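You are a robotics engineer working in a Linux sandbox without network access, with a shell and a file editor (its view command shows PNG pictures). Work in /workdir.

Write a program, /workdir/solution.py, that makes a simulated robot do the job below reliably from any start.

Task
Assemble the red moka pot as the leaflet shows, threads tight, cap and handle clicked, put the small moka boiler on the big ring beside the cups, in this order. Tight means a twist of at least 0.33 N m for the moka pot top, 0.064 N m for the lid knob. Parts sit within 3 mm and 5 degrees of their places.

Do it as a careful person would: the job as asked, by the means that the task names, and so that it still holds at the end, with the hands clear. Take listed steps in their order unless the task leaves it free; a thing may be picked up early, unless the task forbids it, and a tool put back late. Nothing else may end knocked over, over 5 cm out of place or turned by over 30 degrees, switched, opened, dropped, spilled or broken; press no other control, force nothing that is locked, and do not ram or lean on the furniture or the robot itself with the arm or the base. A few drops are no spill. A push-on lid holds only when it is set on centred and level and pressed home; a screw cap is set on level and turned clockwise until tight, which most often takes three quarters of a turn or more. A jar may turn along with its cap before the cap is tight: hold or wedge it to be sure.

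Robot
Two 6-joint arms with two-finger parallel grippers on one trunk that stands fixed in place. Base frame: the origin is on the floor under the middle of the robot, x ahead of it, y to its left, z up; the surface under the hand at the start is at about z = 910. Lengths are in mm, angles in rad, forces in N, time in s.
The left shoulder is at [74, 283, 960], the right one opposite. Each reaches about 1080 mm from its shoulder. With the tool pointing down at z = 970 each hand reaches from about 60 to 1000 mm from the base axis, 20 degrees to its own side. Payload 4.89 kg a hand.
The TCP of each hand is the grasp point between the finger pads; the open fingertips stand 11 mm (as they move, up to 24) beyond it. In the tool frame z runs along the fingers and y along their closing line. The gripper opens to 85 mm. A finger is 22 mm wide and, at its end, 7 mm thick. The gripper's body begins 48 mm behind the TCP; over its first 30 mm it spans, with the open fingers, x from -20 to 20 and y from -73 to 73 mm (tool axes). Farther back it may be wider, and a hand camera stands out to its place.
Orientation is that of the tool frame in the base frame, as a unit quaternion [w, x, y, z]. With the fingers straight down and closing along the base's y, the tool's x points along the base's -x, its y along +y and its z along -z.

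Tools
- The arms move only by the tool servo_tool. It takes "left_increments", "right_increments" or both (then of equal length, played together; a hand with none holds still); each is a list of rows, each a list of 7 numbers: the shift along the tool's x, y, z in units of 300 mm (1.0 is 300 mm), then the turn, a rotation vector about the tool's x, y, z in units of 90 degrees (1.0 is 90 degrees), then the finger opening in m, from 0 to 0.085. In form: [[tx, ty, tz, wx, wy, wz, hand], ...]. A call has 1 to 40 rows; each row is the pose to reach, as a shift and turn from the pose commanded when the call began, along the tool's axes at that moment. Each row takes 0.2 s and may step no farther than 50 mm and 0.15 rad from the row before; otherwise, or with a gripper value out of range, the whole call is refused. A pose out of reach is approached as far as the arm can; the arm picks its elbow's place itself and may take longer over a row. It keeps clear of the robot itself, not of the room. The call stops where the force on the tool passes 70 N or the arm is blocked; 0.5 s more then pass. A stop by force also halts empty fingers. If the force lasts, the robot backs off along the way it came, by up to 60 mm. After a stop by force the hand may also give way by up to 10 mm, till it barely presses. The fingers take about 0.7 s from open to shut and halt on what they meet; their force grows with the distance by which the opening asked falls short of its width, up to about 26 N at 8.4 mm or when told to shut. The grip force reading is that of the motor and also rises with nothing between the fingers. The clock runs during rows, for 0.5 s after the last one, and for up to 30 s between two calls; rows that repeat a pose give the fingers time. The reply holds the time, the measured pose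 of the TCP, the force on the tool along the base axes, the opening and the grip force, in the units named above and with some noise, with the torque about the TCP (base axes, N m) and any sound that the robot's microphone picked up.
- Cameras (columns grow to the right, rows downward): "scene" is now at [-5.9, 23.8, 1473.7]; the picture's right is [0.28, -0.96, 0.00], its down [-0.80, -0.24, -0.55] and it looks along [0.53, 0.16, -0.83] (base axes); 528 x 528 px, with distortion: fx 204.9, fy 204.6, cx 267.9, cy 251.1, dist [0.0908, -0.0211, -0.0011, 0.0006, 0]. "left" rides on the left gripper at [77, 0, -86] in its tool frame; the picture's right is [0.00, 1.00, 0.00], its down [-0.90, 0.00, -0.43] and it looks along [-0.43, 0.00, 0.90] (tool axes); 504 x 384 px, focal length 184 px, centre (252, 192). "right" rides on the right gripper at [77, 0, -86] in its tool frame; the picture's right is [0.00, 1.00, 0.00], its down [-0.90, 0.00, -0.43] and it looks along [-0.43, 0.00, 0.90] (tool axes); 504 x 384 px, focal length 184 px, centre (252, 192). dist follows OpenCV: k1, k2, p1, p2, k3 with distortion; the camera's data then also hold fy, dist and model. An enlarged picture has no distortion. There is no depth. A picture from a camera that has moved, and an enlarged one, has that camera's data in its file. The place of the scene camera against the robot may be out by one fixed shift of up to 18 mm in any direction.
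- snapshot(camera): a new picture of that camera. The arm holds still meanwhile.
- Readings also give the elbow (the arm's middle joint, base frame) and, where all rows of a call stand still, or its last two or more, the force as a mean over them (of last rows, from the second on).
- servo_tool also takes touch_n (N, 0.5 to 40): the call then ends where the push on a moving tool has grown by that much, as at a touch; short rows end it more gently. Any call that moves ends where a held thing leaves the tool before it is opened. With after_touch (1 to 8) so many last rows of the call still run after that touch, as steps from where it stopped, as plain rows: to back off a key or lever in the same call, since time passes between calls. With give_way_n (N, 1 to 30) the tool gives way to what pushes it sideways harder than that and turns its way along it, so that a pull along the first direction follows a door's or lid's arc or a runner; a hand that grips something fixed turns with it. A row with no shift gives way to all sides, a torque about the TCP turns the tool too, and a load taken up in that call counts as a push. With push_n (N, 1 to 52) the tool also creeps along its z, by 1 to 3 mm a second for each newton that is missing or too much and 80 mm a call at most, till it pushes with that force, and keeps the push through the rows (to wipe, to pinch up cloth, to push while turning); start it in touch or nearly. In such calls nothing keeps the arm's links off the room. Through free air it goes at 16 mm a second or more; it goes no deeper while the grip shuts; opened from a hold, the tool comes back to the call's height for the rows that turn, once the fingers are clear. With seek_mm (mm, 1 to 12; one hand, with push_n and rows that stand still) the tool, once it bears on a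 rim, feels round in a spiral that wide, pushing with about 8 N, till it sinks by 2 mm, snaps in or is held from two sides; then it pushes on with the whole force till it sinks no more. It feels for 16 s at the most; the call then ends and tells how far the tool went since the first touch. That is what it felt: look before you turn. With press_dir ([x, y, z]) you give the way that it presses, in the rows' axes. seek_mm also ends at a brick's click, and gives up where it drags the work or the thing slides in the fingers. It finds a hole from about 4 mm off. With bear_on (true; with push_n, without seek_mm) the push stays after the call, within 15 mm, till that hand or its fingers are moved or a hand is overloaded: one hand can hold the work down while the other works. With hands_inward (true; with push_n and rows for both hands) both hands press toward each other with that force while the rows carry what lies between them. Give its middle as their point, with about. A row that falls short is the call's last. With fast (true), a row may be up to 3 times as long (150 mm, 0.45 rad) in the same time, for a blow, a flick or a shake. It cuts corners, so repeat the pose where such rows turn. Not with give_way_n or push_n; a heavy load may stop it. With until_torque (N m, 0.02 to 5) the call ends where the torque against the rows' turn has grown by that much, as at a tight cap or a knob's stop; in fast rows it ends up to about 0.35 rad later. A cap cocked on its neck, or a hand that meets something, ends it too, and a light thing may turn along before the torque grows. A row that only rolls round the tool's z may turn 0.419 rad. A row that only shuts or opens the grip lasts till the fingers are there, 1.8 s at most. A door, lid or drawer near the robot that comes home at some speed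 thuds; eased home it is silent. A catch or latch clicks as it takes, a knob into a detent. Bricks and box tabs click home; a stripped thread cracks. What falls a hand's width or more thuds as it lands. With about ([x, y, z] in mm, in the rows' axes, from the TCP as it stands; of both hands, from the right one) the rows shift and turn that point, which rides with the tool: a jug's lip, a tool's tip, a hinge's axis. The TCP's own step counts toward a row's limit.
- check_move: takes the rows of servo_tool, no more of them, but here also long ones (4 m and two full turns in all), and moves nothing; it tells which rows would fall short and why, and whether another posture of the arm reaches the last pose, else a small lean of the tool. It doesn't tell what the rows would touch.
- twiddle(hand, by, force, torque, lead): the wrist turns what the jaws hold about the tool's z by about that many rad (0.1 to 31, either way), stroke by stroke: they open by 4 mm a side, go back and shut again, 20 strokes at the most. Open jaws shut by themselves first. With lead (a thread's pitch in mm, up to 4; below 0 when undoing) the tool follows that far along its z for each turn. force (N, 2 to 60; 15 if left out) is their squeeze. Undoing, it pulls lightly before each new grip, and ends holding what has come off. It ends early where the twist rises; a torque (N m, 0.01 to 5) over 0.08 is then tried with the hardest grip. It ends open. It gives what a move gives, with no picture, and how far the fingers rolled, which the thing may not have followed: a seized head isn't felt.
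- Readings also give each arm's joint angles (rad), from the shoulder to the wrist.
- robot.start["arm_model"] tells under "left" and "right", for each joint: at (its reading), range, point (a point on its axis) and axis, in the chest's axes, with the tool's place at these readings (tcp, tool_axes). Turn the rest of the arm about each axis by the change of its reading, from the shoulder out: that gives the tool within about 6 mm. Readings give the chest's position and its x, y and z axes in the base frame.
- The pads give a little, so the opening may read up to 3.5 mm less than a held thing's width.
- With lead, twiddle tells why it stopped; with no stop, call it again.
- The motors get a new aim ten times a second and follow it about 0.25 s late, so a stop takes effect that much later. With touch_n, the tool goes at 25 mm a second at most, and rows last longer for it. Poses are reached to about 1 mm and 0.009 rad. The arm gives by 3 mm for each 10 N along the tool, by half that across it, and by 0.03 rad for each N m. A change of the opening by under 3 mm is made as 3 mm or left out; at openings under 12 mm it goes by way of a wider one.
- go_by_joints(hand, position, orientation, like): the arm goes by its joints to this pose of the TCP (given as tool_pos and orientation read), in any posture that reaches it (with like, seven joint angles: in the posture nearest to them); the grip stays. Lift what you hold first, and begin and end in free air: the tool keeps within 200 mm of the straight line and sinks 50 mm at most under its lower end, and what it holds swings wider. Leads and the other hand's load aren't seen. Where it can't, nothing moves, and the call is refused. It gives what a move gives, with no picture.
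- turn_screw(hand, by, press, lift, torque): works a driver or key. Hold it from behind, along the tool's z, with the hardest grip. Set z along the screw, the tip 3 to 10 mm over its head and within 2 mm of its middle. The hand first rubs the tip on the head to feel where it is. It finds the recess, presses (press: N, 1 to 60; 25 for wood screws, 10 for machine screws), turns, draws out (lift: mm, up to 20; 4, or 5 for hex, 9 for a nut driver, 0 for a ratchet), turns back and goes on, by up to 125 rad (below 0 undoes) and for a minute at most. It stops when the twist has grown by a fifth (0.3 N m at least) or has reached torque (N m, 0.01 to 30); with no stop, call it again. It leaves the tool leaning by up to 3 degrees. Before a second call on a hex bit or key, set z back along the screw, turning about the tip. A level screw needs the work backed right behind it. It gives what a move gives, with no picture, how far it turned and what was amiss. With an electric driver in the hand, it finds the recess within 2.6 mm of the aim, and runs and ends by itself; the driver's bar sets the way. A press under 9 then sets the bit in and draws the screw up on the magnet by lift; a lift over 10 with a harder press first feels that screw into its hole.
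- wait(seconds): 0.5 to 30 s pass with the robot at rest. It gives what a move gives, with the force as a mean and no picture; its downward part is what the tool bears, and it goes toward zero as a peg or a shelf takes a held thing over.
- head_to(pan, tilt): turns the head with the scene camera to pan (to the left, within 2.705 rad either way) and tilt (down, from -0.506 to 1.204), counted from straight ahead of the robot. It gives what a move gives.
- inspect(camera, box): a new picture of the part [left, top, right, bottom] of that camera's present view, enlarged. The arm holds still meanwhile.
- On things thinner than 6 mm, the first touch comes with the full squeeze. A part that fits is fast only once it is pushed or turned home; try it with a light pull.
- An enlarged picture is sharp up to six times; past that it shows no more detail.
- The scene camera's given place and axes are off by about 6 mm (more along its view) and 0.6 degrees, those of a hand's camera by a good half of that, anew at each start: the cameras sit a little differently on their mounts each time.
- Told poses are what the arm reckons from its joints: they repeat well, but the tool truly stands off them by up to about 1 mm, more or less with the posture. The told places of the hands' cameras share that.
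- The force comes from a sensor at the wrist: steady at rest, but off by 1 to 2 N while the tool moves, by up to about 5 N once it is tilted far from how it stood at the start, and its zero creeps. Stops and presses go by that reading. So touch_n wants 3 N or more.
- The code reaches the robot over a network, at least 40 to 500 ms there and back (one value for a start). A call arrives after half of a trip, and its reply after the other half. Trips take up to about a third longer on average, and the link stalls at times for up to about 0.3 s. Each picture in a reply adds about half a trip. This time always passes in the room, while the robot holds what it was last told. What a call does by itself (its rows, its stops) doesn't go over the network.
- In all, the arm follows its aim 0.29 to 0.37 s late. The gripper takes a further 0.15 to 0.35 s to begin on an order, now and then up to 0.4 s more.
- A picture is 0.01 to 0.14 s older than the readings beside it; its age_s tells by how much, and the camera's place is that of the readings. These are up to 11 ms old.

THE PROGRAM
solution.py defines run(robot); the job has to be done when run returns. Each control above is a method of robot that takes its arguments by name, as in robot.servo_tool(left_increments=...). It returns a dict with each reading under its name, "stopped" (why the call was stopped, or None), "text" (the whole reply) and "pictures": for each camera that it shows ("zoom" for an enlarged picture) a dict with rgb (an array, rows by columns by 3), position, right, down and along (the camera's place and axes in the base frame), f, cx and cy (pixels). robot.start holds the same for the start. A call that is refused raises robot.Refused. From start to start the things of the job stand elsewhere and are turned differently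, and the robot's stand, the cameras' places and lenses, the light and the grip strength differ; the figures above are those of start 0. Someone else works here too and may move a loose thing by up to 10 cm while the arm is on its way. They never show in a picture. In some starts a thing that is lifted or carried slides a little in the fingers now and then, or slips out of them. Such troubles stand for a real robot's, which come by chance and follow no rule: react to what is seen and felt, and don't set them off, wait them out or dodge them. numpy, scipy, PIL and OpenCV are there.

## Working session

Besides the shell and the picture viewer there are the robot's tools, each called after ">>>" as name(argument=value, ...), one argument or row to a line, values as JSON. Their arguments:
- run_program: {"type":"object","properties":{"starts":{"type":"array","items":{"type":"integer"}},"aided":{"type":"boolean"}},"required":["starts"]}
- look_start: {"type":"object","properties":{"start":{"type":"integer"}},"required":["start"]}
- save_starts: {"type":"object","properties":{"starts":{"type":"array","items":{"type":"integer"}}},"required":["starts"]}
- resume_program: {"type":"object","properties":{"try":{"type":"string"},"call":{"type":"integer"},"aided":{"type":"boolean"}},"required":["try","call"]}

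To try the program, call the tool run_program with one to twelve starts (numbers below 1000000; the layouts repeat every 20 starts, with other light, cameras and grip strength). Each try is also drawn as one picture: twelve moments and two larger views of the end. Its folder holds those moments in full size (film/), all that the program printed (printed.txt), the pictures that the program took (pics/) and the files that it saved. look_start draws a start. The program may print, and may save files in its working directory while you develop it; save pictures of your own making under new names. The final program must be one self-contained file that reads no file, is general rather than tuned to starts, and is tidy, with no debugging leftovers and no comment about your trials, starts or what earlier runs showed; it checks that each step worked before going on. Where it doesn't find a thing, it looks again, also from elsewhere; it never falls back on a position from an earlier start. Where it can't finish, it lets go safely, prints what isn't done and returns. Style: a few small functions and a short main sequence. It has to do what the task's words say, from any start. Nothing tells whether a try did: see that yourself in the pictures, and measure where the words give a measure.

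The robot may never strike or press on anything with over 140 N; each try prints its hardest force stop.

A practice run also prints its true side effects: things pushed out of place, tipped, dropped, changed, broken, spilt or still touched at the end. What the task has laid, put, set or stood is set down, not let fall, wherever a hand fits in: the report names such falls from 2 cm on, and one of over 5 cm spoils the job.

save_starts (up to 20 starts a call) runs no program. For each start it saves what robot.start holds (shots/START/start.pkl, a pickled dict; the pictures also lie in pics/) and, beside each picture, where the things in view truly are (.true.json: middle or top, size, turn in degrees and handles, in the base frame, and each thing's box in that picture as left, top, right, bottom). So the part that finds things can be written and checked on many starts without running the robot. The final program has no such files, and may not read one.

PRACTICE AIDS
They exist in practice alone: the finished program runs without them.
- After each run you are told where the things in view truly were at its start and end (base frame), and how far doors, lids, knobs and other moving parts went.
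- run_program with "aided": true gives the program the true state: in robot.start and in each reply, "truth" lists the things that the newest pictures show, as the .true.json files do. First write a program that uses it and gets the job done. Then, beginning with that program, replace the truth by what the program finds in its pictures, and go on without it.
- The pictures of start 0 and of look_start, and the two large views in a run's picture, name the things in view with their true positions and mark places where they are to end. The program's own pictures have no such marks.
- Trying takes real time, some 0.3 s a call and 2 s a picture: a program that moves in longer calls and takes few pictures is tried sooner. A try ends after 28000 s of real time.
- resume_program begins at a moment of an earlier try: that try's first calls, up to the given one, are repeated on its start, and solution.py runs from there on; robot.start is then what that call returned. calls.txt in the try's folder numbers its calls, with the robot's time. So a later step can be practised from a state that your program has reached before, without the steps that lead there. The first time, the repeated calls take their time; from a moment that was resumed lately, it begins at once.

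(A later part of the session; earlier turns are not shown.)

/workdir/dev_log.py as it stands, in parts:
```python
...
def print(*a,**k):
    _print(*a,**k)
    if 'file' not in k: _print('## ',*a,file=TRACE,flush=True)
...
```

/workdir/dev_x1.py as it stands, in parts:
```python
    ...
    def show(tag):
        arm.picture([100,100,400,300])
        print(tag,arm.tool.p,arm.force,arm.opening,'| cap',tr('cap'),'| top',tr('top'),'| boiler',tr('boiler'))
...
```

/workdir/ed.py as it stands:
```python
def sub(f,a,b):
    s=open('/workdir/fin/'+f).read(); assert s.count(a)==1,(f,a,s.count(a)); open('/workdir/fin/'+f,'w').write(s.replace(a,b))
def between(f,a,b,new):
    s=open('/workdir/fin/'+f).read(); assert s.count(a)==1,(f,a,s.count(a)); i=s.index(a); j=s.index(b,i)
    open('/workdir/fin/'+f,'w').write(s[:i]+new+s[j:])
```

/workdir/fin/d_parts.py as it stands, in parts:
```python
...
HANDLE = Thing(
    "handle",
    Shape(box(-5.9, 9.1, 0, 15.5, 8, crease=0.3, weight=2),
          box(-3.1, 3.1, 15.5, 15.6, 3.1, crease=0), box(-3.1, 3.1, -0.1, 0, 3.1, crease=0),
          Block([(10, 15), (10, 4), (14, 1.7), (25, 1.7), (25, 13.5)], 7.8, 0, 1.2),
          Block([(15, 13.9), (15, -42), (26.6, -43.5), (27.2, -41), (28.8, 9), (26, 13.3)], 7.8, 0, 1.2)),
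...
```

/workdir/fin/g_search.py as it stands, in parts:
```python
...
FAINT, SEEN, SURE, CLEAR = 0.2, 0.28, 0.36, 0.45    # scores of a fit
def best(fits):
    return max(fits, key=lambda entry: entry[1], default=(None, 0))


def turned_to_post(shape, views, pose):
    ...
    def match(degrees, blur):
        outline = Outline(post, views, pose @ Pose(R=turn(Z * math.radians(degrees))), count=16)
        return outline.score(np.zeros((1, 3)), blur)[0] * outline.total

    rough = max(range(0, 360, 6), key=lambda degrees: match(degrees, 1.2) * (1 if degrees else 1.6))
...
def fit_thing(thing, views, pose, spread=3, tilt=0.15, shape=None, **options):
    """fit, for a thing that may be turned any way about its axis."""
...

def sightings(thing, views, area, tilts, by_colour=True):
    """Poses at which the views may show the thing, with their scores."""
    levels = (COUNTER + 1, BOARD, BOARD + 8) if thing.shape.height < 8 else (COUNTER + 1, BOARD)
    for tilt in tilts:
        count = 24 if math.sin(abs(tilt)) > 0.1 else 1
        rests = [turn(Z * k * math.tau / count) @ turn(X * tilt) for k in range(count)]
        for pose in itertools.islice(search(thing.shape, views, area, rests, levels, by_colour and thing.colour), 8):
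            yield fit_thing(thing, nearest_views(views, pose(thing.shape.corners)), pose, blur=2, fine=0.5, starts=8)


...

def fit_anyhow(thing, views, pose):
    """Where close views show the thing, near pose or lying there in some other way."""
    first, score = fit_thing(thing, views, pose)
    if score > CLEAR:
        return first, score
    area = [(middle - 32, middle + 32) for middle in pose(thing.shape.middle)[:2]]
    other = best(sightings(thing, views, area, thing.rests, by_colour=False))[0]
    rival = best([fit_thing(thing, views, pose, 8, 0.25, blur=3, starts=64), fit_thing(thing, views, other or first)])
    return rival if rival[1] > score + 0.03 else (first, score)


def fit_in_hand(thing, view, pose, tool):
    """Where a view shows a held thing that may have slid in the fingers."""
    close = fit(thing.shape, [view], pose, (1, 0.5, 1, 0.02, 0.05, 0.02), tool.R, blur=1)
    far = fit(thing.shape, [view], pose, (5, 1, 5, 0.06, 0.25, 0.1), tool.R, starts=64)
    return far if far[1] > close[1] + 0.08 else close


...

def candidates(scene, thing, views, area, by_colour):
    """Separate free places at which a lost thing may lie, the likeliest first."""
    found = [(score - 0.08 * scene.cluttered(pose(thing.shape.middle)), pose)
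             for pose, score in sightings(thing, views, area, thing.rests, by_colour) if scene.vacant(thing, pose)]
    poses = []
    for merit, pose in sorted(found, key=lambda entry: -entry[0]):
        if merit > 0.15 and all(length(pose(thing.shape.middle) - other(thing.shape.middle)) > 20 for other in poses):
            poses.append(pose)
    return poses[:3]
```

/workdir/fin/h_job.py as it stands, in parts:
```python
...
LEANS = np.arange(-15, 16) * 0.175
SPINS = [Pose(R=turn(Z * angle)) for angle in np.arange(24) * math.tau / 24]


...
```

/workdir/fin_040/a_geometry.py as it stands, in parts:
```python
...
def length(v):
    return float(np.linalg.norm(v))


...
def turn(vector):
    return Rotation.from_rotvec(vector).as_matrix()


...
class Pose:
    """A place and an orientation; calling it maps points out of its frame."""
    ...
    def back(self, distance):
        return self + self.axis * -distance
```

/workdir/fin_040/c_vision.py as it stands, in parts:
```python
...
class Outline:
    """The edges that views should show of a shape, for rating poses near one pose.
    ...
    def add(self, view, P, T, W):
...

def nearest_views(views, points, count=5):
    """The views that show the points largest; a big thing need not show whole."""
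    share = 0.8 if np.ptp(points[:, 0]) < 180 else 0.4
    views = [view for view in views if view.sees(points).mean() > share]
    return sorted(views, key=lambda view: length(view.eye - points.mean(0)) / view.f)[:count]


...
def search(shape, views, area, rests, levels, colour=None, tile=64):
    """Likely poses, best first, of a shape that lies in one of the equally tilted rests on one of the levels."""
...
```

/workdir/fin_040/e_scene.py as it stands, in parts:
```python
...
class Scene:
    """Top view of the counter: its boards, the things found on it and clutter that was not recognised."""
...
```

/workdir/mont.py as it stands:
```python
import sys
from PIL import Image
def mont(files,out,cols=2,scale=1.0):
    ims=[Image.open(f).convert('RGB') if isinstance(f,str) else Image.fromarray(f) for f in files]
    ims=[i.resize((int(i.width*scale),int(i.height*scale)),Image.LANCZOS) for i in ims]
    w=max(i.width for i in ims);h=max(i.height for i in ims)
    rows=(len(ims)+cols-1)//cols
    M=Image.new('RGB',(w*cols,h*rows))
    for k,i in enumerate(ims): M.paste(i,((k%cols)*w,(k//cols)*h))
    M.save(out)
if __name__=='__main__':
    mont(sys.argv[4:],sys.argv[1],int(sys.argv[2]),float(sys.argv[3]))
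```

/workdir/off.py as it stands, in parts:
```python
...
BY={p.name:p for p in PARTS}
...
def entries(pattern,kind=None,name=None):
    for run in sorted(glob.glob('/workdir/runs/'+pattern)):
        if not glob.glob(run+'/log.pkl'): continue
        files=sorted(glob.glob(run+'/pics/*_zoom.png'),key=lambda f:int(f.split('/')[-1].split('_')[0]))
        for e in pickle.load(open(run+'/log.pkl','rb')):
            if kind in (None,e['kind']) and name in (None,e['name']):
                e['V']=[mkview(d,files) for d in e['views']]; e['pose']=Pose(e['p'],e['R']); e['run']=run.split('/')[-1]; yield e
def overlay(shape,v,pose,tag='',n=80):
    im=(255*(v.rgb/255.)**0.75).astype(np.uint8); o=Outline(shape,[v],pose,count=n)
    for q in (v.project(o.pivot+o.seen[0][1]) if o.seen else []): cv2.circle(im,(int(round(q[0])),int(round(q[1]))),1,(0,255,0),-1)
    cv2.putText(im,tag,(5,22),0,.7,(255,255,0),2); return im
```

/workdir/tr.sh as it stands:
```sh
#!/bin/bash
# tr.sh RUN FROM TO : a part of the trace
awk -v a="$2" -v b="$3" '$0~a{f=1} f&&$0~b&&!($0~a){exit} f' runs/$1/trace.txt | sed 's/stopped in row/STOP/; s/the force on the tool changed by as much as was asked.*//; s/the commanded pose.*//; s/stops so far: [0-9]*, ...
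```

```bash
cd /workdir; grep -H "slip .*REAL" runs/0[34]*/printed.txt | sed 's/runs\///; s/\/printed.txt//' ; echo; for r in runs/0[012]* runs/03[0-6]*; do grep -H "left the tool" $r/trace.txt 2>/dev/null | sed 's/runs\///; s/\/trace.txt//' | cut -c1-90; done | tail -30
```

```text
038_start5:slip sieve [411.  46. 998.] REAL
038_start6:slip funnel [562. 313. 930.] REAL
038_start6:slip gasket [429. 409. 941.] REAL
040_start13:slip pot [769.  17. 953.] REAL
041_start18:slip knob [ 558. -227.  933.] REAL
042_start21:slip coffee pad [335.   5. 925.] REAL
042_start23:slip coffee pad [567. 326. 924.] REAL
042_start27:slip filter disc [463. 138. 966.] REAL
042_start27:slip filter disc [464. 174. 953.] REAL

035_start0:63 127.3 l 4  [509.5, 246.3, 1000.1] F [-0.1, 0.0, -0.7] T [-0.01, 0.0, 0.0] g 
```

```bash
cd /workdir; export OMP_NUM_THREADS=1 OPENBLAS_NUM_THREADS=1; cat > t_last.py <<'E'
from off import *
ims=[]
for run,name in [a.split(':') for a in sys.argv[1:]]:
    E=[e for e in entries(run,None,name) if e['kind'] in('fit_anyhow','locate','fit_on_pot')]
    t=E[-1]['truth']; 
    near=[e for e in E if length(e['pose'](BY[name].shape.middle)[:2]-np.array(t['centre'][:2]))<70]
    e=max([x for x in near if x['call']==near[-1]['call']],key=lambda x:x['score'])
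    print(run,name,e['call'],e['kind'],round(e['score'],2),e['p'].round(),round(math.degrees(e['pose'].tilt)),t['centre'],t['tilt'])
    ims+=[overlay(BY[name].shape,v,e['pose'],f"{run[4:]} {e['score']:.2f}") for v in e['V'][-2:]]
mont(ims,'pics/m.png',4,0.8)
E
python3 t_last.py 042_start21:lid 042_start22:sieve 042_start25:cap "042_start26:filter disc" 042_start54:sieve 042_start49:top
```

```text
042_start21 lid 761 locate 0.28 [581. -77. 932.] 153 [582.0, -84.0, 921.0] 155
042_start22 sieve 301 fit_on_pot 0.23 [516. 127. 957.] 12 [532.0, 171.0, 932.0] 66
042_start25 cap 416 fit_on_pot 0.16 [ 444.    8. 1023.] 19 [416.0, 26.0, 989.0] 86
042_start26 filter disc 290 locate 0.56 [447. 201. 906.] 1 [446.0, 201.0, 912.0] 180
042_start54 sieve 115 fit_anyhow 0.29 [646. 225. 943.] 165 [648.0, 227.0, 938.0] 42
042_start49 top 348 fit_anyhow 0.42 [610. 111. 941.] 88 [622.0, 72.0, 942.0] 89
```

View /workdir/pics/m.png

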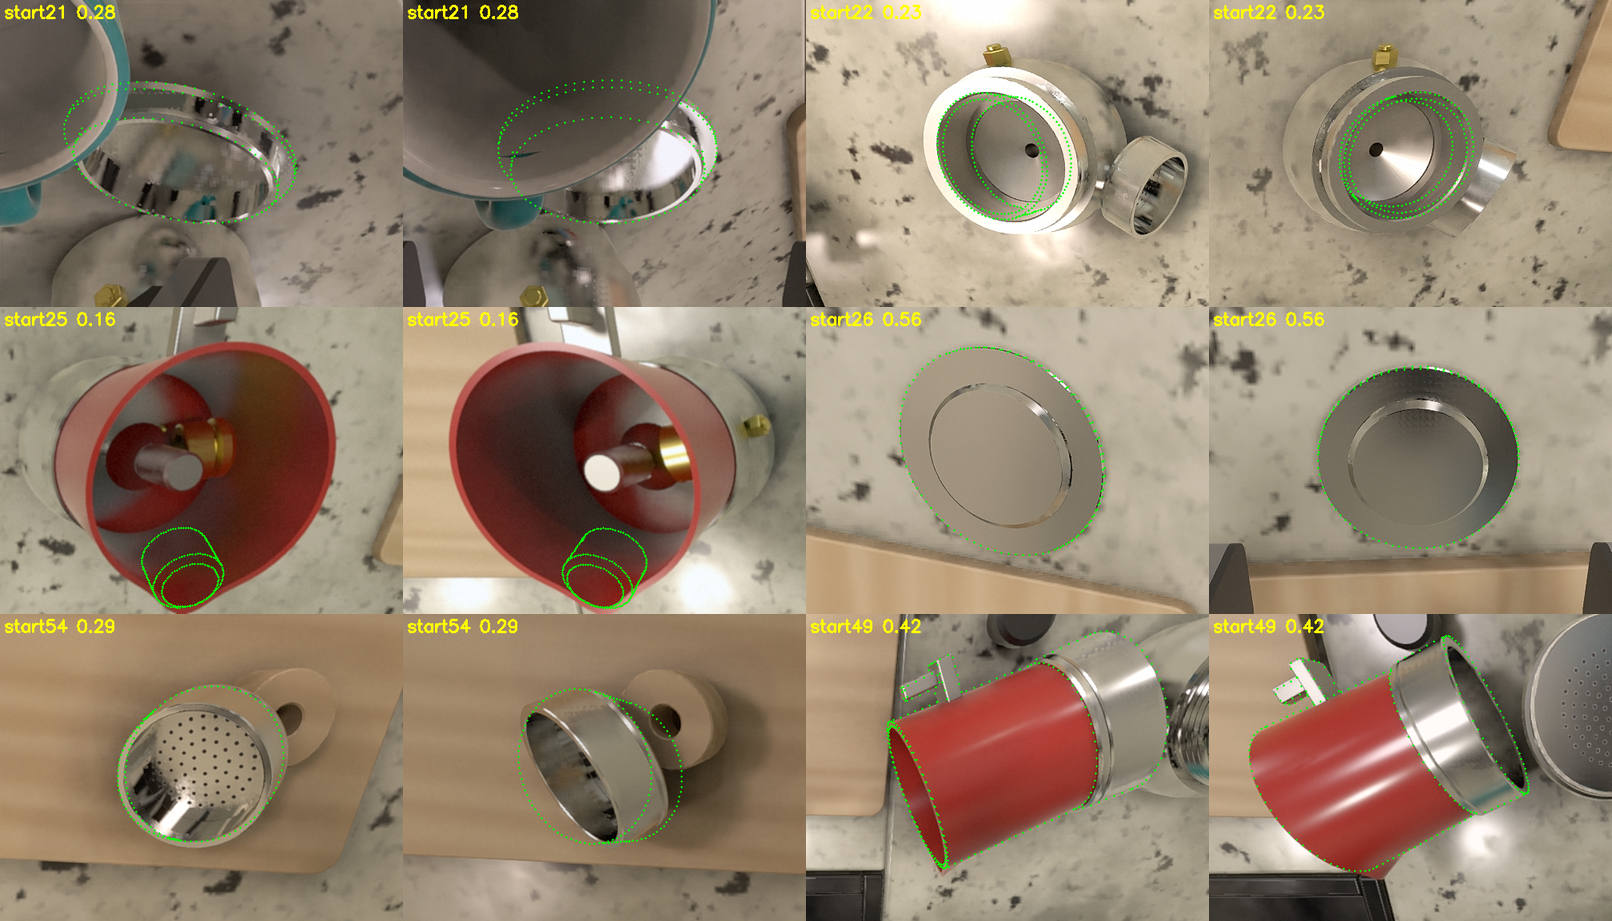

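```bash
cd /workdir; W=175 ./tr.sh 042_start21 "slip sieve" "install coffee" | grep "locate\|release\|Trouble\|check_hold" | awk '!(/check_hold/ && ++n%2)' ; echo; W=175 ./tr.sh 042_start27 "slip filter" "install top" | grep -v "inspect\|fit_anyhow" | sed -n '1,46p' | sed 's/F \[.*T \[[^]]*\]//'
```

```text
##  Trouble: the thing has slipped out of the fingers
  # locate sieve 0.41 at [470.1 350.2 928.2] d [0.3 0.6 0.4] rot [-3.5  0.8 -0.2] tilt 178.1 yaw -0 true [471.0, 350.0] foot 909.5 tilt 0 yaw 42.0
  # check_hold sieve 0.66 at [471.1 352.3 931.5] d [-6.9  0.7  8.8] rot [0.9 1.4 1.6] tilt 177.6 yaw -1 true [470.0, 351.0] foot 924.5 tilt 0 yaw 42.0
  # check_hold sieve 0.48 at [438.3 371.1 954.6] d [-6.3  0.2  7.8] rot [ 1.9 -1.3  2.5] tilt 105.9 yaw -152 true [437.0, 372.0] foot 944.5 tilt 74 yaw -80.0
  # release sieve foot [434.9 380.9 935.1] tilt 107.1
##  Trouble: the sieve has to be taken anew
  # locate sieve 0.36 at [448.  349.5 928. ] d [ 0.1  0.2 -0. ] rot [-0.5  0.2 -0. ] tilt 177.7 yaw 0 true [448.0, 349.0] foot 909.5 tilt 0 yaw -61.0
  # check_hold sieve 0.72 at [447.  350.2 932.1] d [-6.6  0.2  8. ] rot [-1.6  1.9 -2.5] tilt 175.2 yaw 1 true [448.0, 349.0] foot 924.5 tilt 0 yaw -61.0
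  # check_hold sieve 0.77 at [434.7 381.3 954.1] d [ 0.5 -0.5  0.5] rot [0.4 0.3 0.5] tilt 106.5 yaw 127 true [436.0, 382.0] foot 944.5 tilt 78 yaw -7.0
  # release sieve foot [434.1 381.3 933.1] tilt 106.1
##  Trouble: the sieve has to be taken anew
  # locate sieve 0.40 at [430.3 337.4 927.2] d [-0.1 -0.1  0.5] rot [-0.8 -1.1 -0. ] tilt 178.6 yaw -0 true [431.0, 337.0] foot 909.5 tilt 0 yaw 103.0
  # check_hold sieve 0.37 at [428.7 331.6 938.3] d [-3.3  0.   6.2] rot [ 1.3 -1.6 -1.8] tilt 178.7 yaw 1 true [430.0, 337.0] foot 924.5 tilt 0 yaw 103.0
  # check_hold sieve 0.35 at [431.8 383.2 946.3] d [-4.2 -1.2  4.8] rot [-0.7  0.6  1.3] tilt 92.9 yaw -36 true [436.0, 388.0] foot 944.5 tilt 87 yaw 135.0
  # release sieve foot [432.3 380.6 928. ] tilt 93.1
##  Trouble: the sieve has to be taken anew
  # locate sieve 0.30 at [439.8 392.6 931.5] d [0.1 0.2 0.2] rot [ 0.5 -0.3  0.3] tilt 89.3 yaw -36 true [435.0, 385.0] foot 922.5 tilt 90 yaw 145.0
  # check_hold sieve 0.48 at [439.8 392.8 944.2] d [-0.9  0.1  1.8] rot [ 0.3 -0.1 -0.4] tilt 89.2 yaw -35 true [434.0, 385.0] foot 937.5 tilt 90 yaw 145.0
  # check_hold sieve 0.54 at [435.4 381.4 930.5] d [-0.1  0.3 -0.6] rot [-0.1  1.2  0.4] tilt 1.3 yaw -30 true [435.0, 381.0] foot 930.5 tilt 1 yaw 85.0
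  # release sieve foot [435.4 380.8 910.2] tilt 0.1
##  Trouble: the sieve has to be taken anew
  # locate sieve 0.41 at [435.  380.7 910. ] d [-0.1 -0.1  0.2] rot [-0.2  0.1 -0. ] tilt 1.8 yaw -30 true [435.0, 380.0] foot 909.5 tilt 0 yaw 85.0
  # check_hold sieve 0.46 at [434.3 381.  925. ] d [ 0.3 -0.6  0. ] rot [ 0.4  0.6 -0. ] tilt 1.0 yaw -30 true [434.0, 381.0] foot 924.5 tilt 0 yaw 86.0
  # check_hold sieve 0.47 at [526.7 -33.7 995.1] d [-0.1  0.6  0.5] rot [ 1.   0.8 -0.1] tilt 1.2 yaw 90 true [527.0, -34.0] foot 995.5 tilt 1 yaw -155.0
  # release sieve foot [525.7 -34.3 957.9] tilt 0.1

##  slip filter disc [463. 138. 966.] REAL
##  Trouble: the thing has slipped out of the fingers
186 374.4 l 5  [463.4, 137.2, 1032.6]  g 42.9 0.0 J6 1.312 
  # > install filter disc real 776 cpu 152
  # > look_for filter disc real 776 cpu 152
187 377.1 l 8  [541.9, 189.4, 1150.1]  g 42.9 0.0 J6 0.188 
189 379.8 l 4  [442.3, 186.8, 1149.2]  g 42.9 0.1 J6 0.241 
191 382.5 l 4  [442.8, 87.7, 1150.1]  g 42.9 0.1 J6 0.445 
193 385.2 l 4  [541.9, 88.1, 1151.4]  g 42.9 0.0 J6 0.37 
  # > see_on_counter filter disc   real 783 cpu 152
  # candidates filter disc [(array([465., 177., 918.]), 1), (array([571.,  63., 923.]), 3)] true [464.0, 177.0] foot 917.5 tilt 0 yaw -100.0 took 1
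195 389.0 l 5  [519.0, 88.2, 1030.3]  g 42.9 0.1 J6 0.386 
197 392.3 l 7  [518.5, 264.0, 1028.8]  g 42.9 0.0 J6 0.044 
  # > measure_seat filter disc left real 790 cpu 154
199 396.1 l 6  [582.6, 104.3, 1058.4]  g 42.9 0.0 J6 0.321 
201 399.2 l 6  [582.2, -50.3, 1059.0]  g 42.9 0.0 J6 0.541 
  # measure_seat gasket 0.52 at [526.1  27.1 968.4] d [ 0.8 -0.3  0. ] rot [0. 0. 0.] tilt 0.0 yaw 0 true [525.0, 27.0] foot 967.0 tilt 0 yaw -88.0
  # > take filter disc  left  real 794 cpu 154
203 402.9 l 7  [440.0, 77.0, 1029.2]  g 65.6 0.0 J6 -0.316 
205 406.2 l 7  [564.7, 201.0, 1029.3]  g 65.6 0.1 J6 -0.621 
207 409.9 l 7  [463.7, 176.7, 989.5]  g 65.6 0.1 J6 -0.271 
  # locate filter disc 0.57 at [465.  177.1 918.3] d [0.2 0.2 0.1] rot [-0.8  1.2 -0. ] tilt 1.0 yaw -0 true [464.0, 177.0] foot 917.5 tilt 0 yaw -100.0
209 412.2 l 2  [466.2, 178.0, 983.3]  g 65.6 0.0 J6 -0.283 
210 414.8 l 7 touch_n=4 [465.4, 177.2, 949.0]  g 65.6 0.2 J6 -0.279 
211 416.7 l 4 touch_n=4 [465.6, 177.2, 941.2]  g 65.6 0.0 J6 -0.279 
212 418.6 l 1  [465.8, 177.4, 944.0]  g 43.2 2.5 J6 -0.284 
213 420.8 l 1  [465.8, 177.2, 944.2]  g 64.8 0.1 J6 -0.284 
##  Trouble: the fingers do not close on the thing as they should
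214 422.7 l 4  [465.2, 178.4, 986.1]  g 64.8 0.1 J6 -0.283 
  # > install filter disc real 808 cpu 155
  # > measure_seat filter disc left real 808 cpu 155
215 424.6 l 2  [465.3, 178.6, 1009.2]  g 64.8 0.1 J6 -0.283 
216 427.0 l 6  [582.4, 104.2, 1058.5]  g 64.8 0.1 J6 0.321 
218 430.1 l 6  [581.5, -50.8, 1058.5]  g 64.8 0.1 J6 0.539 
  # measure_seat gasket 0.61 at [526.1  27.2 968. ] d [ 1.  -0.2  0. ] rot [0. 0. 0.] tilt 0.0 yaw 0 true [525.0, 27.0] foot 967.0 tilt 0 yaw -88.0
  # > take filter disc  left  real 813 cpu 156
220 433.7 l 7  [441.7, 79.4, 1031.3]  g 64.8 0.1 J6 -0.33 
222 437.0 l 7  [565.2, 203.2, 1028.3]  g 64.8 0.0 J6 -0.634 
224 440.6 l 7  [462.1, 173.5, 990.0]  g 64.8 0.1 J6 -0.522 
  # locate filter disc 0.56 at [463.1 173.6 918.5] d [0.  0.1 0. ] rot [-0.1  0.  -0. ] tilt 0.7 yaw -0 true [462.0, 173.0] foot 917.5 tilt 0 yaw -102.0
226 442.9 l 2  [462.3, 173.4, 983.3]  g 64.8 0.1 J6 -0.522 
227 445.4 l 7 touch_n=4 [462.7, 173.5, 948.7]  g 64.8 0.2 J6 -0.522 
228 447.4 l 4 touch_n=4 [462.8, 173.3, 940.7]  g 64.8 0.0 J6 -0.522 
229 449.1 l 1  [462.8, 173.3, 940.9]  g 52.0 27.7 J6 -0.522 
230 451.1 l 4  [462.8, 173.4, 956.2]  g 52.0 27.6 J6 -0.522 
  # check_hold filter disc 0.68 at [463.9 173.4 933. ] d [-0.8  0.7  0.9] rot [-0.2 -0.6  0. ] tilt 1.3 yaw -0 true [463.0, 173.0] foot 933.5 tilt 1 yaw -101.0
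```

```bash
cd /workdir; export OMP_NUM_THREADS=1 OPENBLAS_NUM_THREADS=1; cp -r fin fin_042; python3 - <<'E'
from ed import *
sub('c_vision.py','''def nearest_views(''','''def evidence(shape, views, pose, blur=0.3, doubt=0.2):
    """The length of the edges that the views confirm, less a share of all that they should show."""
    outline = Outline(shape, views, pose)
    return (outline.score(np.zeros((1, 3)), blur)[0] - doubt) * outline.total


def nearest_views(''')
sub('g_search.py','''        outline = Outline(post, views, pose @ Pose(R=turn(Z * math.radians(degrees))), count=16)
        return outline.score(np.zeros((1, 3)), blur)[0] * outline.total
''','''        return evidence(post, views, pose @ Pose(R=turn(Z * math.radians(degrees))), blur, 0)
''')
between('g_search.py','def fit_anyhow','def fit_in_hand','''def fit_among(thing, views, pose, tilts, fits=()):
    """The fit that the views bear out best, of these and of the thing lying near pose at each of the tilts."""
    area = [(middle - 32, middle + 32) for middle in pose(thing.shape.middle)[:2]]
    starts = [best(sightings(thing, views, area, [tilt], by_colour=False, count=3))[0] for tilt in tilts]
    fits = [*fits, *(fit_thing(thing, views, start) for start in starts if start)]
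    return max(fits, key=lambda entry: evidence(thing.shape, views, entry[0]), default=(pose, 0))


def fit_anyhow(thing, views, pose):
    """Where close views show the thing: at pose, or else near it."""
    first, score = fit_thing(thing, views, pose)
    if score > CLEAR:
        return first, score
    rival = fit_among(thing, views, pose, thing.rests, [fit_thing(thing, views, pose, 8, 0.25, blur=3, starts=64)])
    return rival if rival[1] > score + 0.03 and evidence(thing.shape, views, rival[0]) > evidence(
        thing.shape, views, first) else (first, score)


''')
sub('g_search.py','def sightings(thing, views, area, tilts, by_colour=True):','def sightings(thing, views, area, tilts, by_colour=True, count=8):')
sub('g_search.py','''        count = 24 if math.sin(abs(tilt)) > 0.1 else 1
        rests = [turn(Z * k * math.tau / count) @ turn(X * tilt) for k in range(count)]
        for pose in itertools.islice(search(thing.shape, views, area, rests, levels, by_colour and thing.colour), 8):
''','''        rests = [spin.R @ turn(X * tilt) for spin in (SPINS if math.sin(abs(tilt)) > 0.1 else SPINS[:1])]
        poses = search(thing.shape, views, area, rests, levels, by_colour and thing.colour)
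        for pose in itertools.islice(poses, count):
''')
sub('h_job.py','''SPINS = [Pose(R=turn(Z * angle)) for angle in np.arange(24) * math.tau / 24]
''','')
sub('a_geometry.py','''        return self + self.axis * -distance
''','''        return self + self.axis * -distance


SPINS = [Pose(R=turn(Z * angle)) for angle in np.arange(24) * math.tau / 24]
''')
sub('g_search.py','def candidates(scene, thing, views, area, by_colour):','def candidates(scene, thing, views, area, tilts, by_colour):')
sub('g_search.py','''sightings(thing, views, area, thing.rests, by_colour) if scene''','''sightings(thing, views, area, tilts, by_colour) if scene''')
E
cat > t_lost.py <<'E'
from off import *
import time
def T(th): return np.arange(-7*(th is HANDLE),9)*math.pi/8
ims=[]
for run in sys.argv[1:]:
  seen=set(); state=None
  for e in entries(run):
    if e['name'] not in BY or not e['truth']: continue
    th=BY[e['name']]; t=e['truth']; c=np.array(t['centre'])
    if e['kind']=='cand':
        state=e['name']
        if e['area'][0][1]-e['area'][0][0]<400 and (e['name'],'c',tuple(c)) not in seen:
            seen.add((e['name'],'c',tuple(c))); sc=Scene(); t0=time.time()
            C=candidates(sc,th,e['V'],e['area'],T(th),True)
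            print(e['run'],e['name'],'cand',[(round(length((q(th.shape.middle)-c)[:2])),round(math.degrees(q.tilt))) for q in C],'true',t['tilt'],round(time.time()-t0))
    elif e['kind']=='fit_anyhow' and state==e['name'] and e['call'] not in seen and length((e['pose'](th.shape.middle)-c)[:2])<30 and len([k for k in seen if isinstance(k,tuple) and k[:3]==(e['name'],'f',tuple(c))])<2:
        seen.add(e['call']); seen.add((e['name'],'f',tuple(c),e['call'])); t0=time.time()
        area = [(m - 32, m + 32) for m in e['pose'](th.shape.middle)[:2]]
        F=[fit_thing(th,e['V'],s) for s in [best(sightings(th,e['V'],area,[x],False,3))[0] for x in T(th)] if s]
        F=sorted(((evidence(th.shape,e['V'],q),s,q) for q,s in F),key=lambda x:-x[0]); out=[]
        for ev,s,q in F:
            if all(abs(math.degrees(q.tilt)-o[2])>12 for o in out): out.append((round(ev),round(s,2),round(math.degrees(q.tilt))))
        print(e['run'],e['name'],'true',t['tilt'],out[:3],'off',round(length(F[0][2](th.shape.middle)-c),1),round(time.time()-t0))
E
(python3 t_lost.py 042_start21 042_start23 042_start22 > o1.txt 2>&1 &  python3 t_lost.py 042_start26 042_start27 042_start54 042_start49 041_start18 > o2.txt 2>&1; wait); cat o1.txt o2.txt
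```

```text
042_start21 sieve cand [(169, 62), (201, 62), (157, 62)] true 0 33
042_start21 sieve true 0 [(213, 0.38, 1), (110, 0.46, 179), (61, 0.28, 129)] off 1.0 2
042_start21 sieve true 0 [(256, 0.41, 0), (112, 0.43, 177), (63, 0.31, 151)] off 1.4 2
042_start21 sieve true 0 [(179, 0.39, 0), (93, 0.4, 106), (71, 0.38, 178)] off 0.7 2
042_start21 sieve true 0 [(130, 0.37, 0), (53, 0.45, 179), (32, 0.27, 118)] off 0.7 1
042_start21 sieve true 90 [(91, 0.25, 87), (11, 0.17, 153), (1, 0.16, 44)] off 1.2 2
042_start21 sieve true 0 [(233, 0.39, 2), (112, 0.43, 179), (78, 0.2, 34)] off 1.1 2
042_start21 coffee pad cand [(0, 165), (181, 123)] true 0 2
042_start21 coffee pad true 0 [(219, 0.61, 0), (205, 0.69, 180), (98, 0.37, 150)] off 0.7 2
042_start21 coffee pad true 0 [(243, 0.67, 0), (223, 0.76, 180), (109, 0.31, 15)] off 0.5 2
042_start21 lid cand [(1, 152), (80, 161), (165, 69)] true 155 33
042_start21 lid true 155 [(151, 0.45, 154), (118, 0.37, 25), (-3, 0.17, 76)] off 0.6 3
042_start21 lid true 155 [(71, 0.29, 154), (43, 0.23, 24), (-3, 0.14, 67)] off 0.7 3
042_start23 coffee pad cand [(0, 179), (89, 138)] true 0 4
042_start23 coffee pad true 0 [(252, 0.68, 0), (227, 0.75, 180), (73, 0.28, 24)] off 0.4 2
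042_start23 coffee pad true 0 [(271, 0.72, 0), (240, 0.8, 180), (118, 0.42, 150)] off 0.5 2
042_start23 filter disc cand [(1, 21), (194, 96), (170, 96)] true 21 44
042_start23 filter disc true 21 [(193, 0.66, 20), (123, 0.47, 158), (34, 0.26, 74)] off 2.0 3
042_start23 filter disc true 21 [(219, 0.64, 22), (122, 0.38, 158), (23, 0.23, 144)] off 1.7 3
042_start23 knob cand [(1, 4), (51, 110), (71, 110)] true 3 27
042_start23 knob true 3 [(163, 0.53, 3), (56, 0.29, 93), (50, 0.25, 163)] off 1.3 4
042_start23 knob true 3 [(167, 0.51, 3), (60, 0.25, 25), (26, 0.2, 154)] off 1.4 4
042_start22 sieve cand [(48, 162), (193, 74), (166, 147)] true 66 51
042_start26 filter disc cand [(1, 0), (299, 72), (129, 11)] true 180 33
042_start26 filter disc true 180 [(180, 0.55, 177), (171, 0.56, 2), (67, 0.34, 122)] off 1.0 2
042_start26 filter disc true 180 [(214, 0.57, 1), (201, 0.53, 177), (80, 0.52, 94)] off 3.6 2
042_start26 filter disc true 180 [(203, 0.55, 1), (199, 0.54, 177), (101, 0.48, 85)] off 3.3 2
042_start26 filter disc true 180 [(215, 0.6, 1), (196, 0.54, 177), (91, 0.48, 85)] off 3.5 2
042_start27 filter disc cand [(121, 86), (1, 0), (137, 92)] true 0 29
042_start27 filter disc true 0 [(191, 0.62, 0), (97, 0.41, 178), (93, 0.44, 51)] off 0.9 2
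042_start27 filter disc true 0 [(238, 0.67, 1), (129, 0.42, 179), (100, 0.43, 51)] off 0.9 2
042_start27 filter disc true 0 [(217, 0.61, 1), (121, 0.39, 177), (102, 0.45, 55)] off 1.4 2
042_start27 filter disc cand [(127, 94), (162, 93), (1, 2)] true 0 32
042_start27 filter disc true 0 [(189, 0.62, 0), (98, 0.41, 178), (94, 0.45, 50)] off 1.0 2
042_start27 filter disc true 0 [(220, 0.63, 1), (116, 0.38, 178), (101, 0.45, 50)] off 1.2 3
042_start54 sieve cand [(0, 137), (104, 143), (164, 117)] true 42 40
042_start54 sieve true 42 [(296, 0.54, 42), (131, 0.52, 138), (82, 0.22, 15)] off 0.3 3
042_start49 top cand [(4, 87), (47, 101), (25, 78)] true 89 100
042_start49 top true 89 [(338, 0.41, 88), (-25, 0.13, 154), (-27, 0.14, 133)] off 4.5 33
042_start49 top true 89 [(338, 0.41, 88), (-26, 0.13, 160), (-36, 0.13, 142)] off 4.4 25
041_start18 knob cand [(1, 1), (137, 112), (150, 112)] true 0 18
041_start18 knob true 0 [(192, 0.58, 0), (66, 0.27, 18), (50, 0.27, 162)] off 1.1 2
041_start18 knob true 0 [(222, 0.61, 0), (48, 0.24, 147), (30, 0.23, 169)] off 1.2 2
```

```bash
cd /workdir && wc -l fin/*.py && cat fin/a_geometry.py fin/b_shapes.py
```

```text
   89 fin/a_geometry.py
   94 fin/b_shapes.py
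  284 fin/c_vision.py
  122 fin/d_parts.py
   81 fin/e_scene.py
  317 fin/f_arm.py
  149 fin/g_search.py
  459 fin/h_job.py
 1595 total
"""Assembles the red moka pot and stands it on the big hob ring beside the cups.

Things are found by fitting their edges to pictures from the hand cameras. Lengths are in mm,
angles in rad, forces in N and torques in N m.
"""
import itertools
import math
import re
from dataclasses import dataclass

import cv2
import numpy as np
from scipy.optimize import least_squares
from scipy.spatial import ConvexHull
from scipy.spatial.transform import Rotation

COUNTER = 910.0
BOARD = COUNTER + 8
X, Y, Z = np.eye(3)
DOWN = np.diag([-1.0, 1.0, -1.0])


class Trouble(Exception):
    """A step did not go as it should."""


# ---------------------------------------------------------------- geometry

def length(v):
    return float(np.linalg.norm(v))


def unit(v):
    return np.asarray(v, float) / max(length(v), 1e-12)


def turn(vector):
    return Rotation.from_rotvec(vector).as_matrix()


def turn_vector(R):
    return Rotation.from_matrix(R).as_rotvec()


def swing(a, b):
    """The shortest turn that takes direction a to direction b."""
    normal = np.cross(a, b)
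    return turn(unit(normal) * math.atan2(length(normal), np.dot(a, b)))


def pointing(direction=-Z, yaw=0.0):
    """Tool orientation with the fingers along direction; at yaw 0 the camera is on the robot's side."""
    return swing(-Z, direction) @ turn(Z * yaw) @ DOWN


def circle(count):
    """Unit vectors evenly round the z axis."""
    angles = (np.arange(count) + 0.5) * math.tau / count
    return np.c_[np.cos(angles), np.sin(angles), np.zeros(count)]


class Pose:
    """A place and an orientation; calling it maps points out of its frame."""

    def __init__(self, p=(0, 0, 0), R=np.eye(3)):
        self.p, self.R = np.array(p, float), R
        self.axis = R[:, 2]
        self.tilt = math.acos(min(1, max(-1, R[2, 2])))

    def __call__(self, points):
        return self.p + np.asarray(points, float) @ self.R.T

    def __matmul__(self, other):
        return Pose(self(other.p), self.R @ other.R)

    def __add__(self, shift):
        return Pose(self.p + shift, self.R)

    def inverse(self):
        return Pose(-self.R.T @ self.p, self.R.T)

    def upright(self):
        return Pose(self.p, swing(self.axis, Z) @ self.R)

    def back(self, distance):
        return self + self.axis * -distance


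SPINS = [Pose(R=turn(Z * angle)) for angle in np.arange(24) * math.tau / 24]


# ---------------------------------------------------------------- shapes

def segment(a, b, weight, step):
    """Points, tangents and weights along a straight edge."""
    size = length(b - a)
    count = max(1, round(size / step))
    points = a + (np.arange(count)[:, None] + 0.5) / count * (b - a)
    return points, np.tile((b - a) / size, (count, 1)), np.full(count, weight * size / count)


class Turned:
    """Solid of revolution; its section lists (radius, height, how well an edge shows there)."""

    def __init__(self, *section):
        self.section = np.array(section, float)
        self.corners = np.concatenate([r * circle(16) + z * Z for r, z, _ in section])
        radius, height = self.section[:, :2].max(0)
        mask = np.zeros((int(height * 4) + 4, int(radius * 4) + 4), np.uint8)
        cv2.fillPoly(mask, [np.round((self.section[:, :2] * 4 + [0, 1]) * 16).astype(np.int32)], 1, shift=4)
        self.mask = cv2.erode(mask, np.ones((3, 3), np.uint8)).astype(bool)

    def inside(self, Q):
        rows, columns = self.mask.shape
        return self.mask[np.clip((Q[..., 2] * 4 + 1.5).astype(int), 0, rows - 1),
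                         np.minimum((np.hypot(Q[..., 0], Q[..., 1]) * 4 + 0.5).astype(int), columns - 1)]

    def edges(self, eye, step):
        for r, z, weight in self.section[self.section[:, 2] > 0]:
            ring = circle(max(12, round(math.tau * r / step)))
            yield r * ring + z * Z, np.cross(Z, ring), np.full(len(ring), weight * math.tau * r / len(ring))
        for (r0, z0, _), (r1, z1, _) in zip(self.section, self.section[1:]):
            if z1 > z0 + 3:
                cosine = (r0 + (r1 - r0) / (z1 - z0) * (eye[2] - z0)) / max(length(eye[:2]), 1e-6)
                for side in (1, -1) if abs(cosine) < 0.95 else ():
                    angle = math.atan2(eye[1], eye[0]) + side * math.acos(cosine)
                    out = np.array([math.cos(angle), math.sin(angle), 0])
                    yield segment(r0 * out + z0 * Z, r1 * out + z1 * Z, 1, step)


class Block:
    """Convex prism: a profile in (x, z) drawn out to +-half along y; crease weighs its inner edges."""

    def __init__(self, profile, half, crease=0.5, bevel=0.0, weight=1.0):
        outer = np.array(profile, float)
        inner = outer - bevel * np.sign(outer - outer.mean(0))
        hull = ConvexHull([(x, side * y, z) for points, y in ((outer, half - bevel), (inner, half))
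                           for x, z in points for side in (-1, 1)])
        self.corners, self.planes = hull.points, hull.equations
        self.faces = np.unique(self.planes.round(4), axis=0)
        self.weights = (0, weight, weight * crease)
        self.lines = [(i, j, *hull.points[np.delete(hull.simplices[i], k)])
                      for i, others in enumerate(hull.neighbors) for k, j in enumerate(others)
                      if i < j and self.planes[i, :3] @ self.planes[j, :3] < 0.999]

    def inside(self, Q):
        return (Q @ self.faces[:, :3].T + self.faces[:, 3]).max(-1) < -0.15

    def edges(self, eye, step):
        front = (self.planes[:, :3] @ eye + self.planes[:, 3] > 0).astype(int)
        for i, j, a, b in self.lines:
            if self.weights[front[i] + front[j]]:
                yield segment(a, b, self.weights[front[i] + front[j]], step)


def box(x0, x1, z0, z1, half, **look):
    return Block([(x0, z0), (x1, z0), (x1, z1), (x0, z1)], half, **look)


class Shape:
    """Solids, each with its pose in one frame; hiders cover edges but show none of their own."""

    def __init__(self, *solids, hiders=()):
        self.solids = [s if isinstance(s, tuple) else (s, Pose()) for s in solids]
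        self.hiders = self.solids + list(hiders)
        self.corners = np.concatenate([at(solid.corners) for solid, at in self.solids])
        low, high = self.corners.min(0), self.corners.max(0)
        self.size, self.height = (high - low).max(), high[2]
        self.middle = np.r_[self.solids[0][1](self.solids[0][0].corners).mean(0)[:2], (low[2] + high[2]) / 2]
        self.extent = max(length(at(solid.corners).max(0) - low) for solid, at in self.hiders)

    def placed(self, pose):
        return [(solid, pose @ at) for solid, at in self.solids]

    def outline(self, eye, count):
        """Points, tangents and weights of the edges that an eye sees."""
        P, T, W = map(np.concatenate, zip(*(
            (at(points), tangents @ at.R.T, weights) for solid, at in self.solids
            for points, tangents, weights in solid.edges(at.inverse()(eye), 3 * self.size / count))))
        rays = (eye - P) / np.linalg.norm(eye - P, axis=1, keepdims=True)
        Q = P[:, None] + rays[:, None] * np.arange(1, min(self.extent, 110), 1.2)[:, None]
        seen = ~np.any([solid.inside(at.inverse()(Q)).any(1) for solid, at in self.hiders], 0)
        return P[seen], T[seen], W[seen]
```

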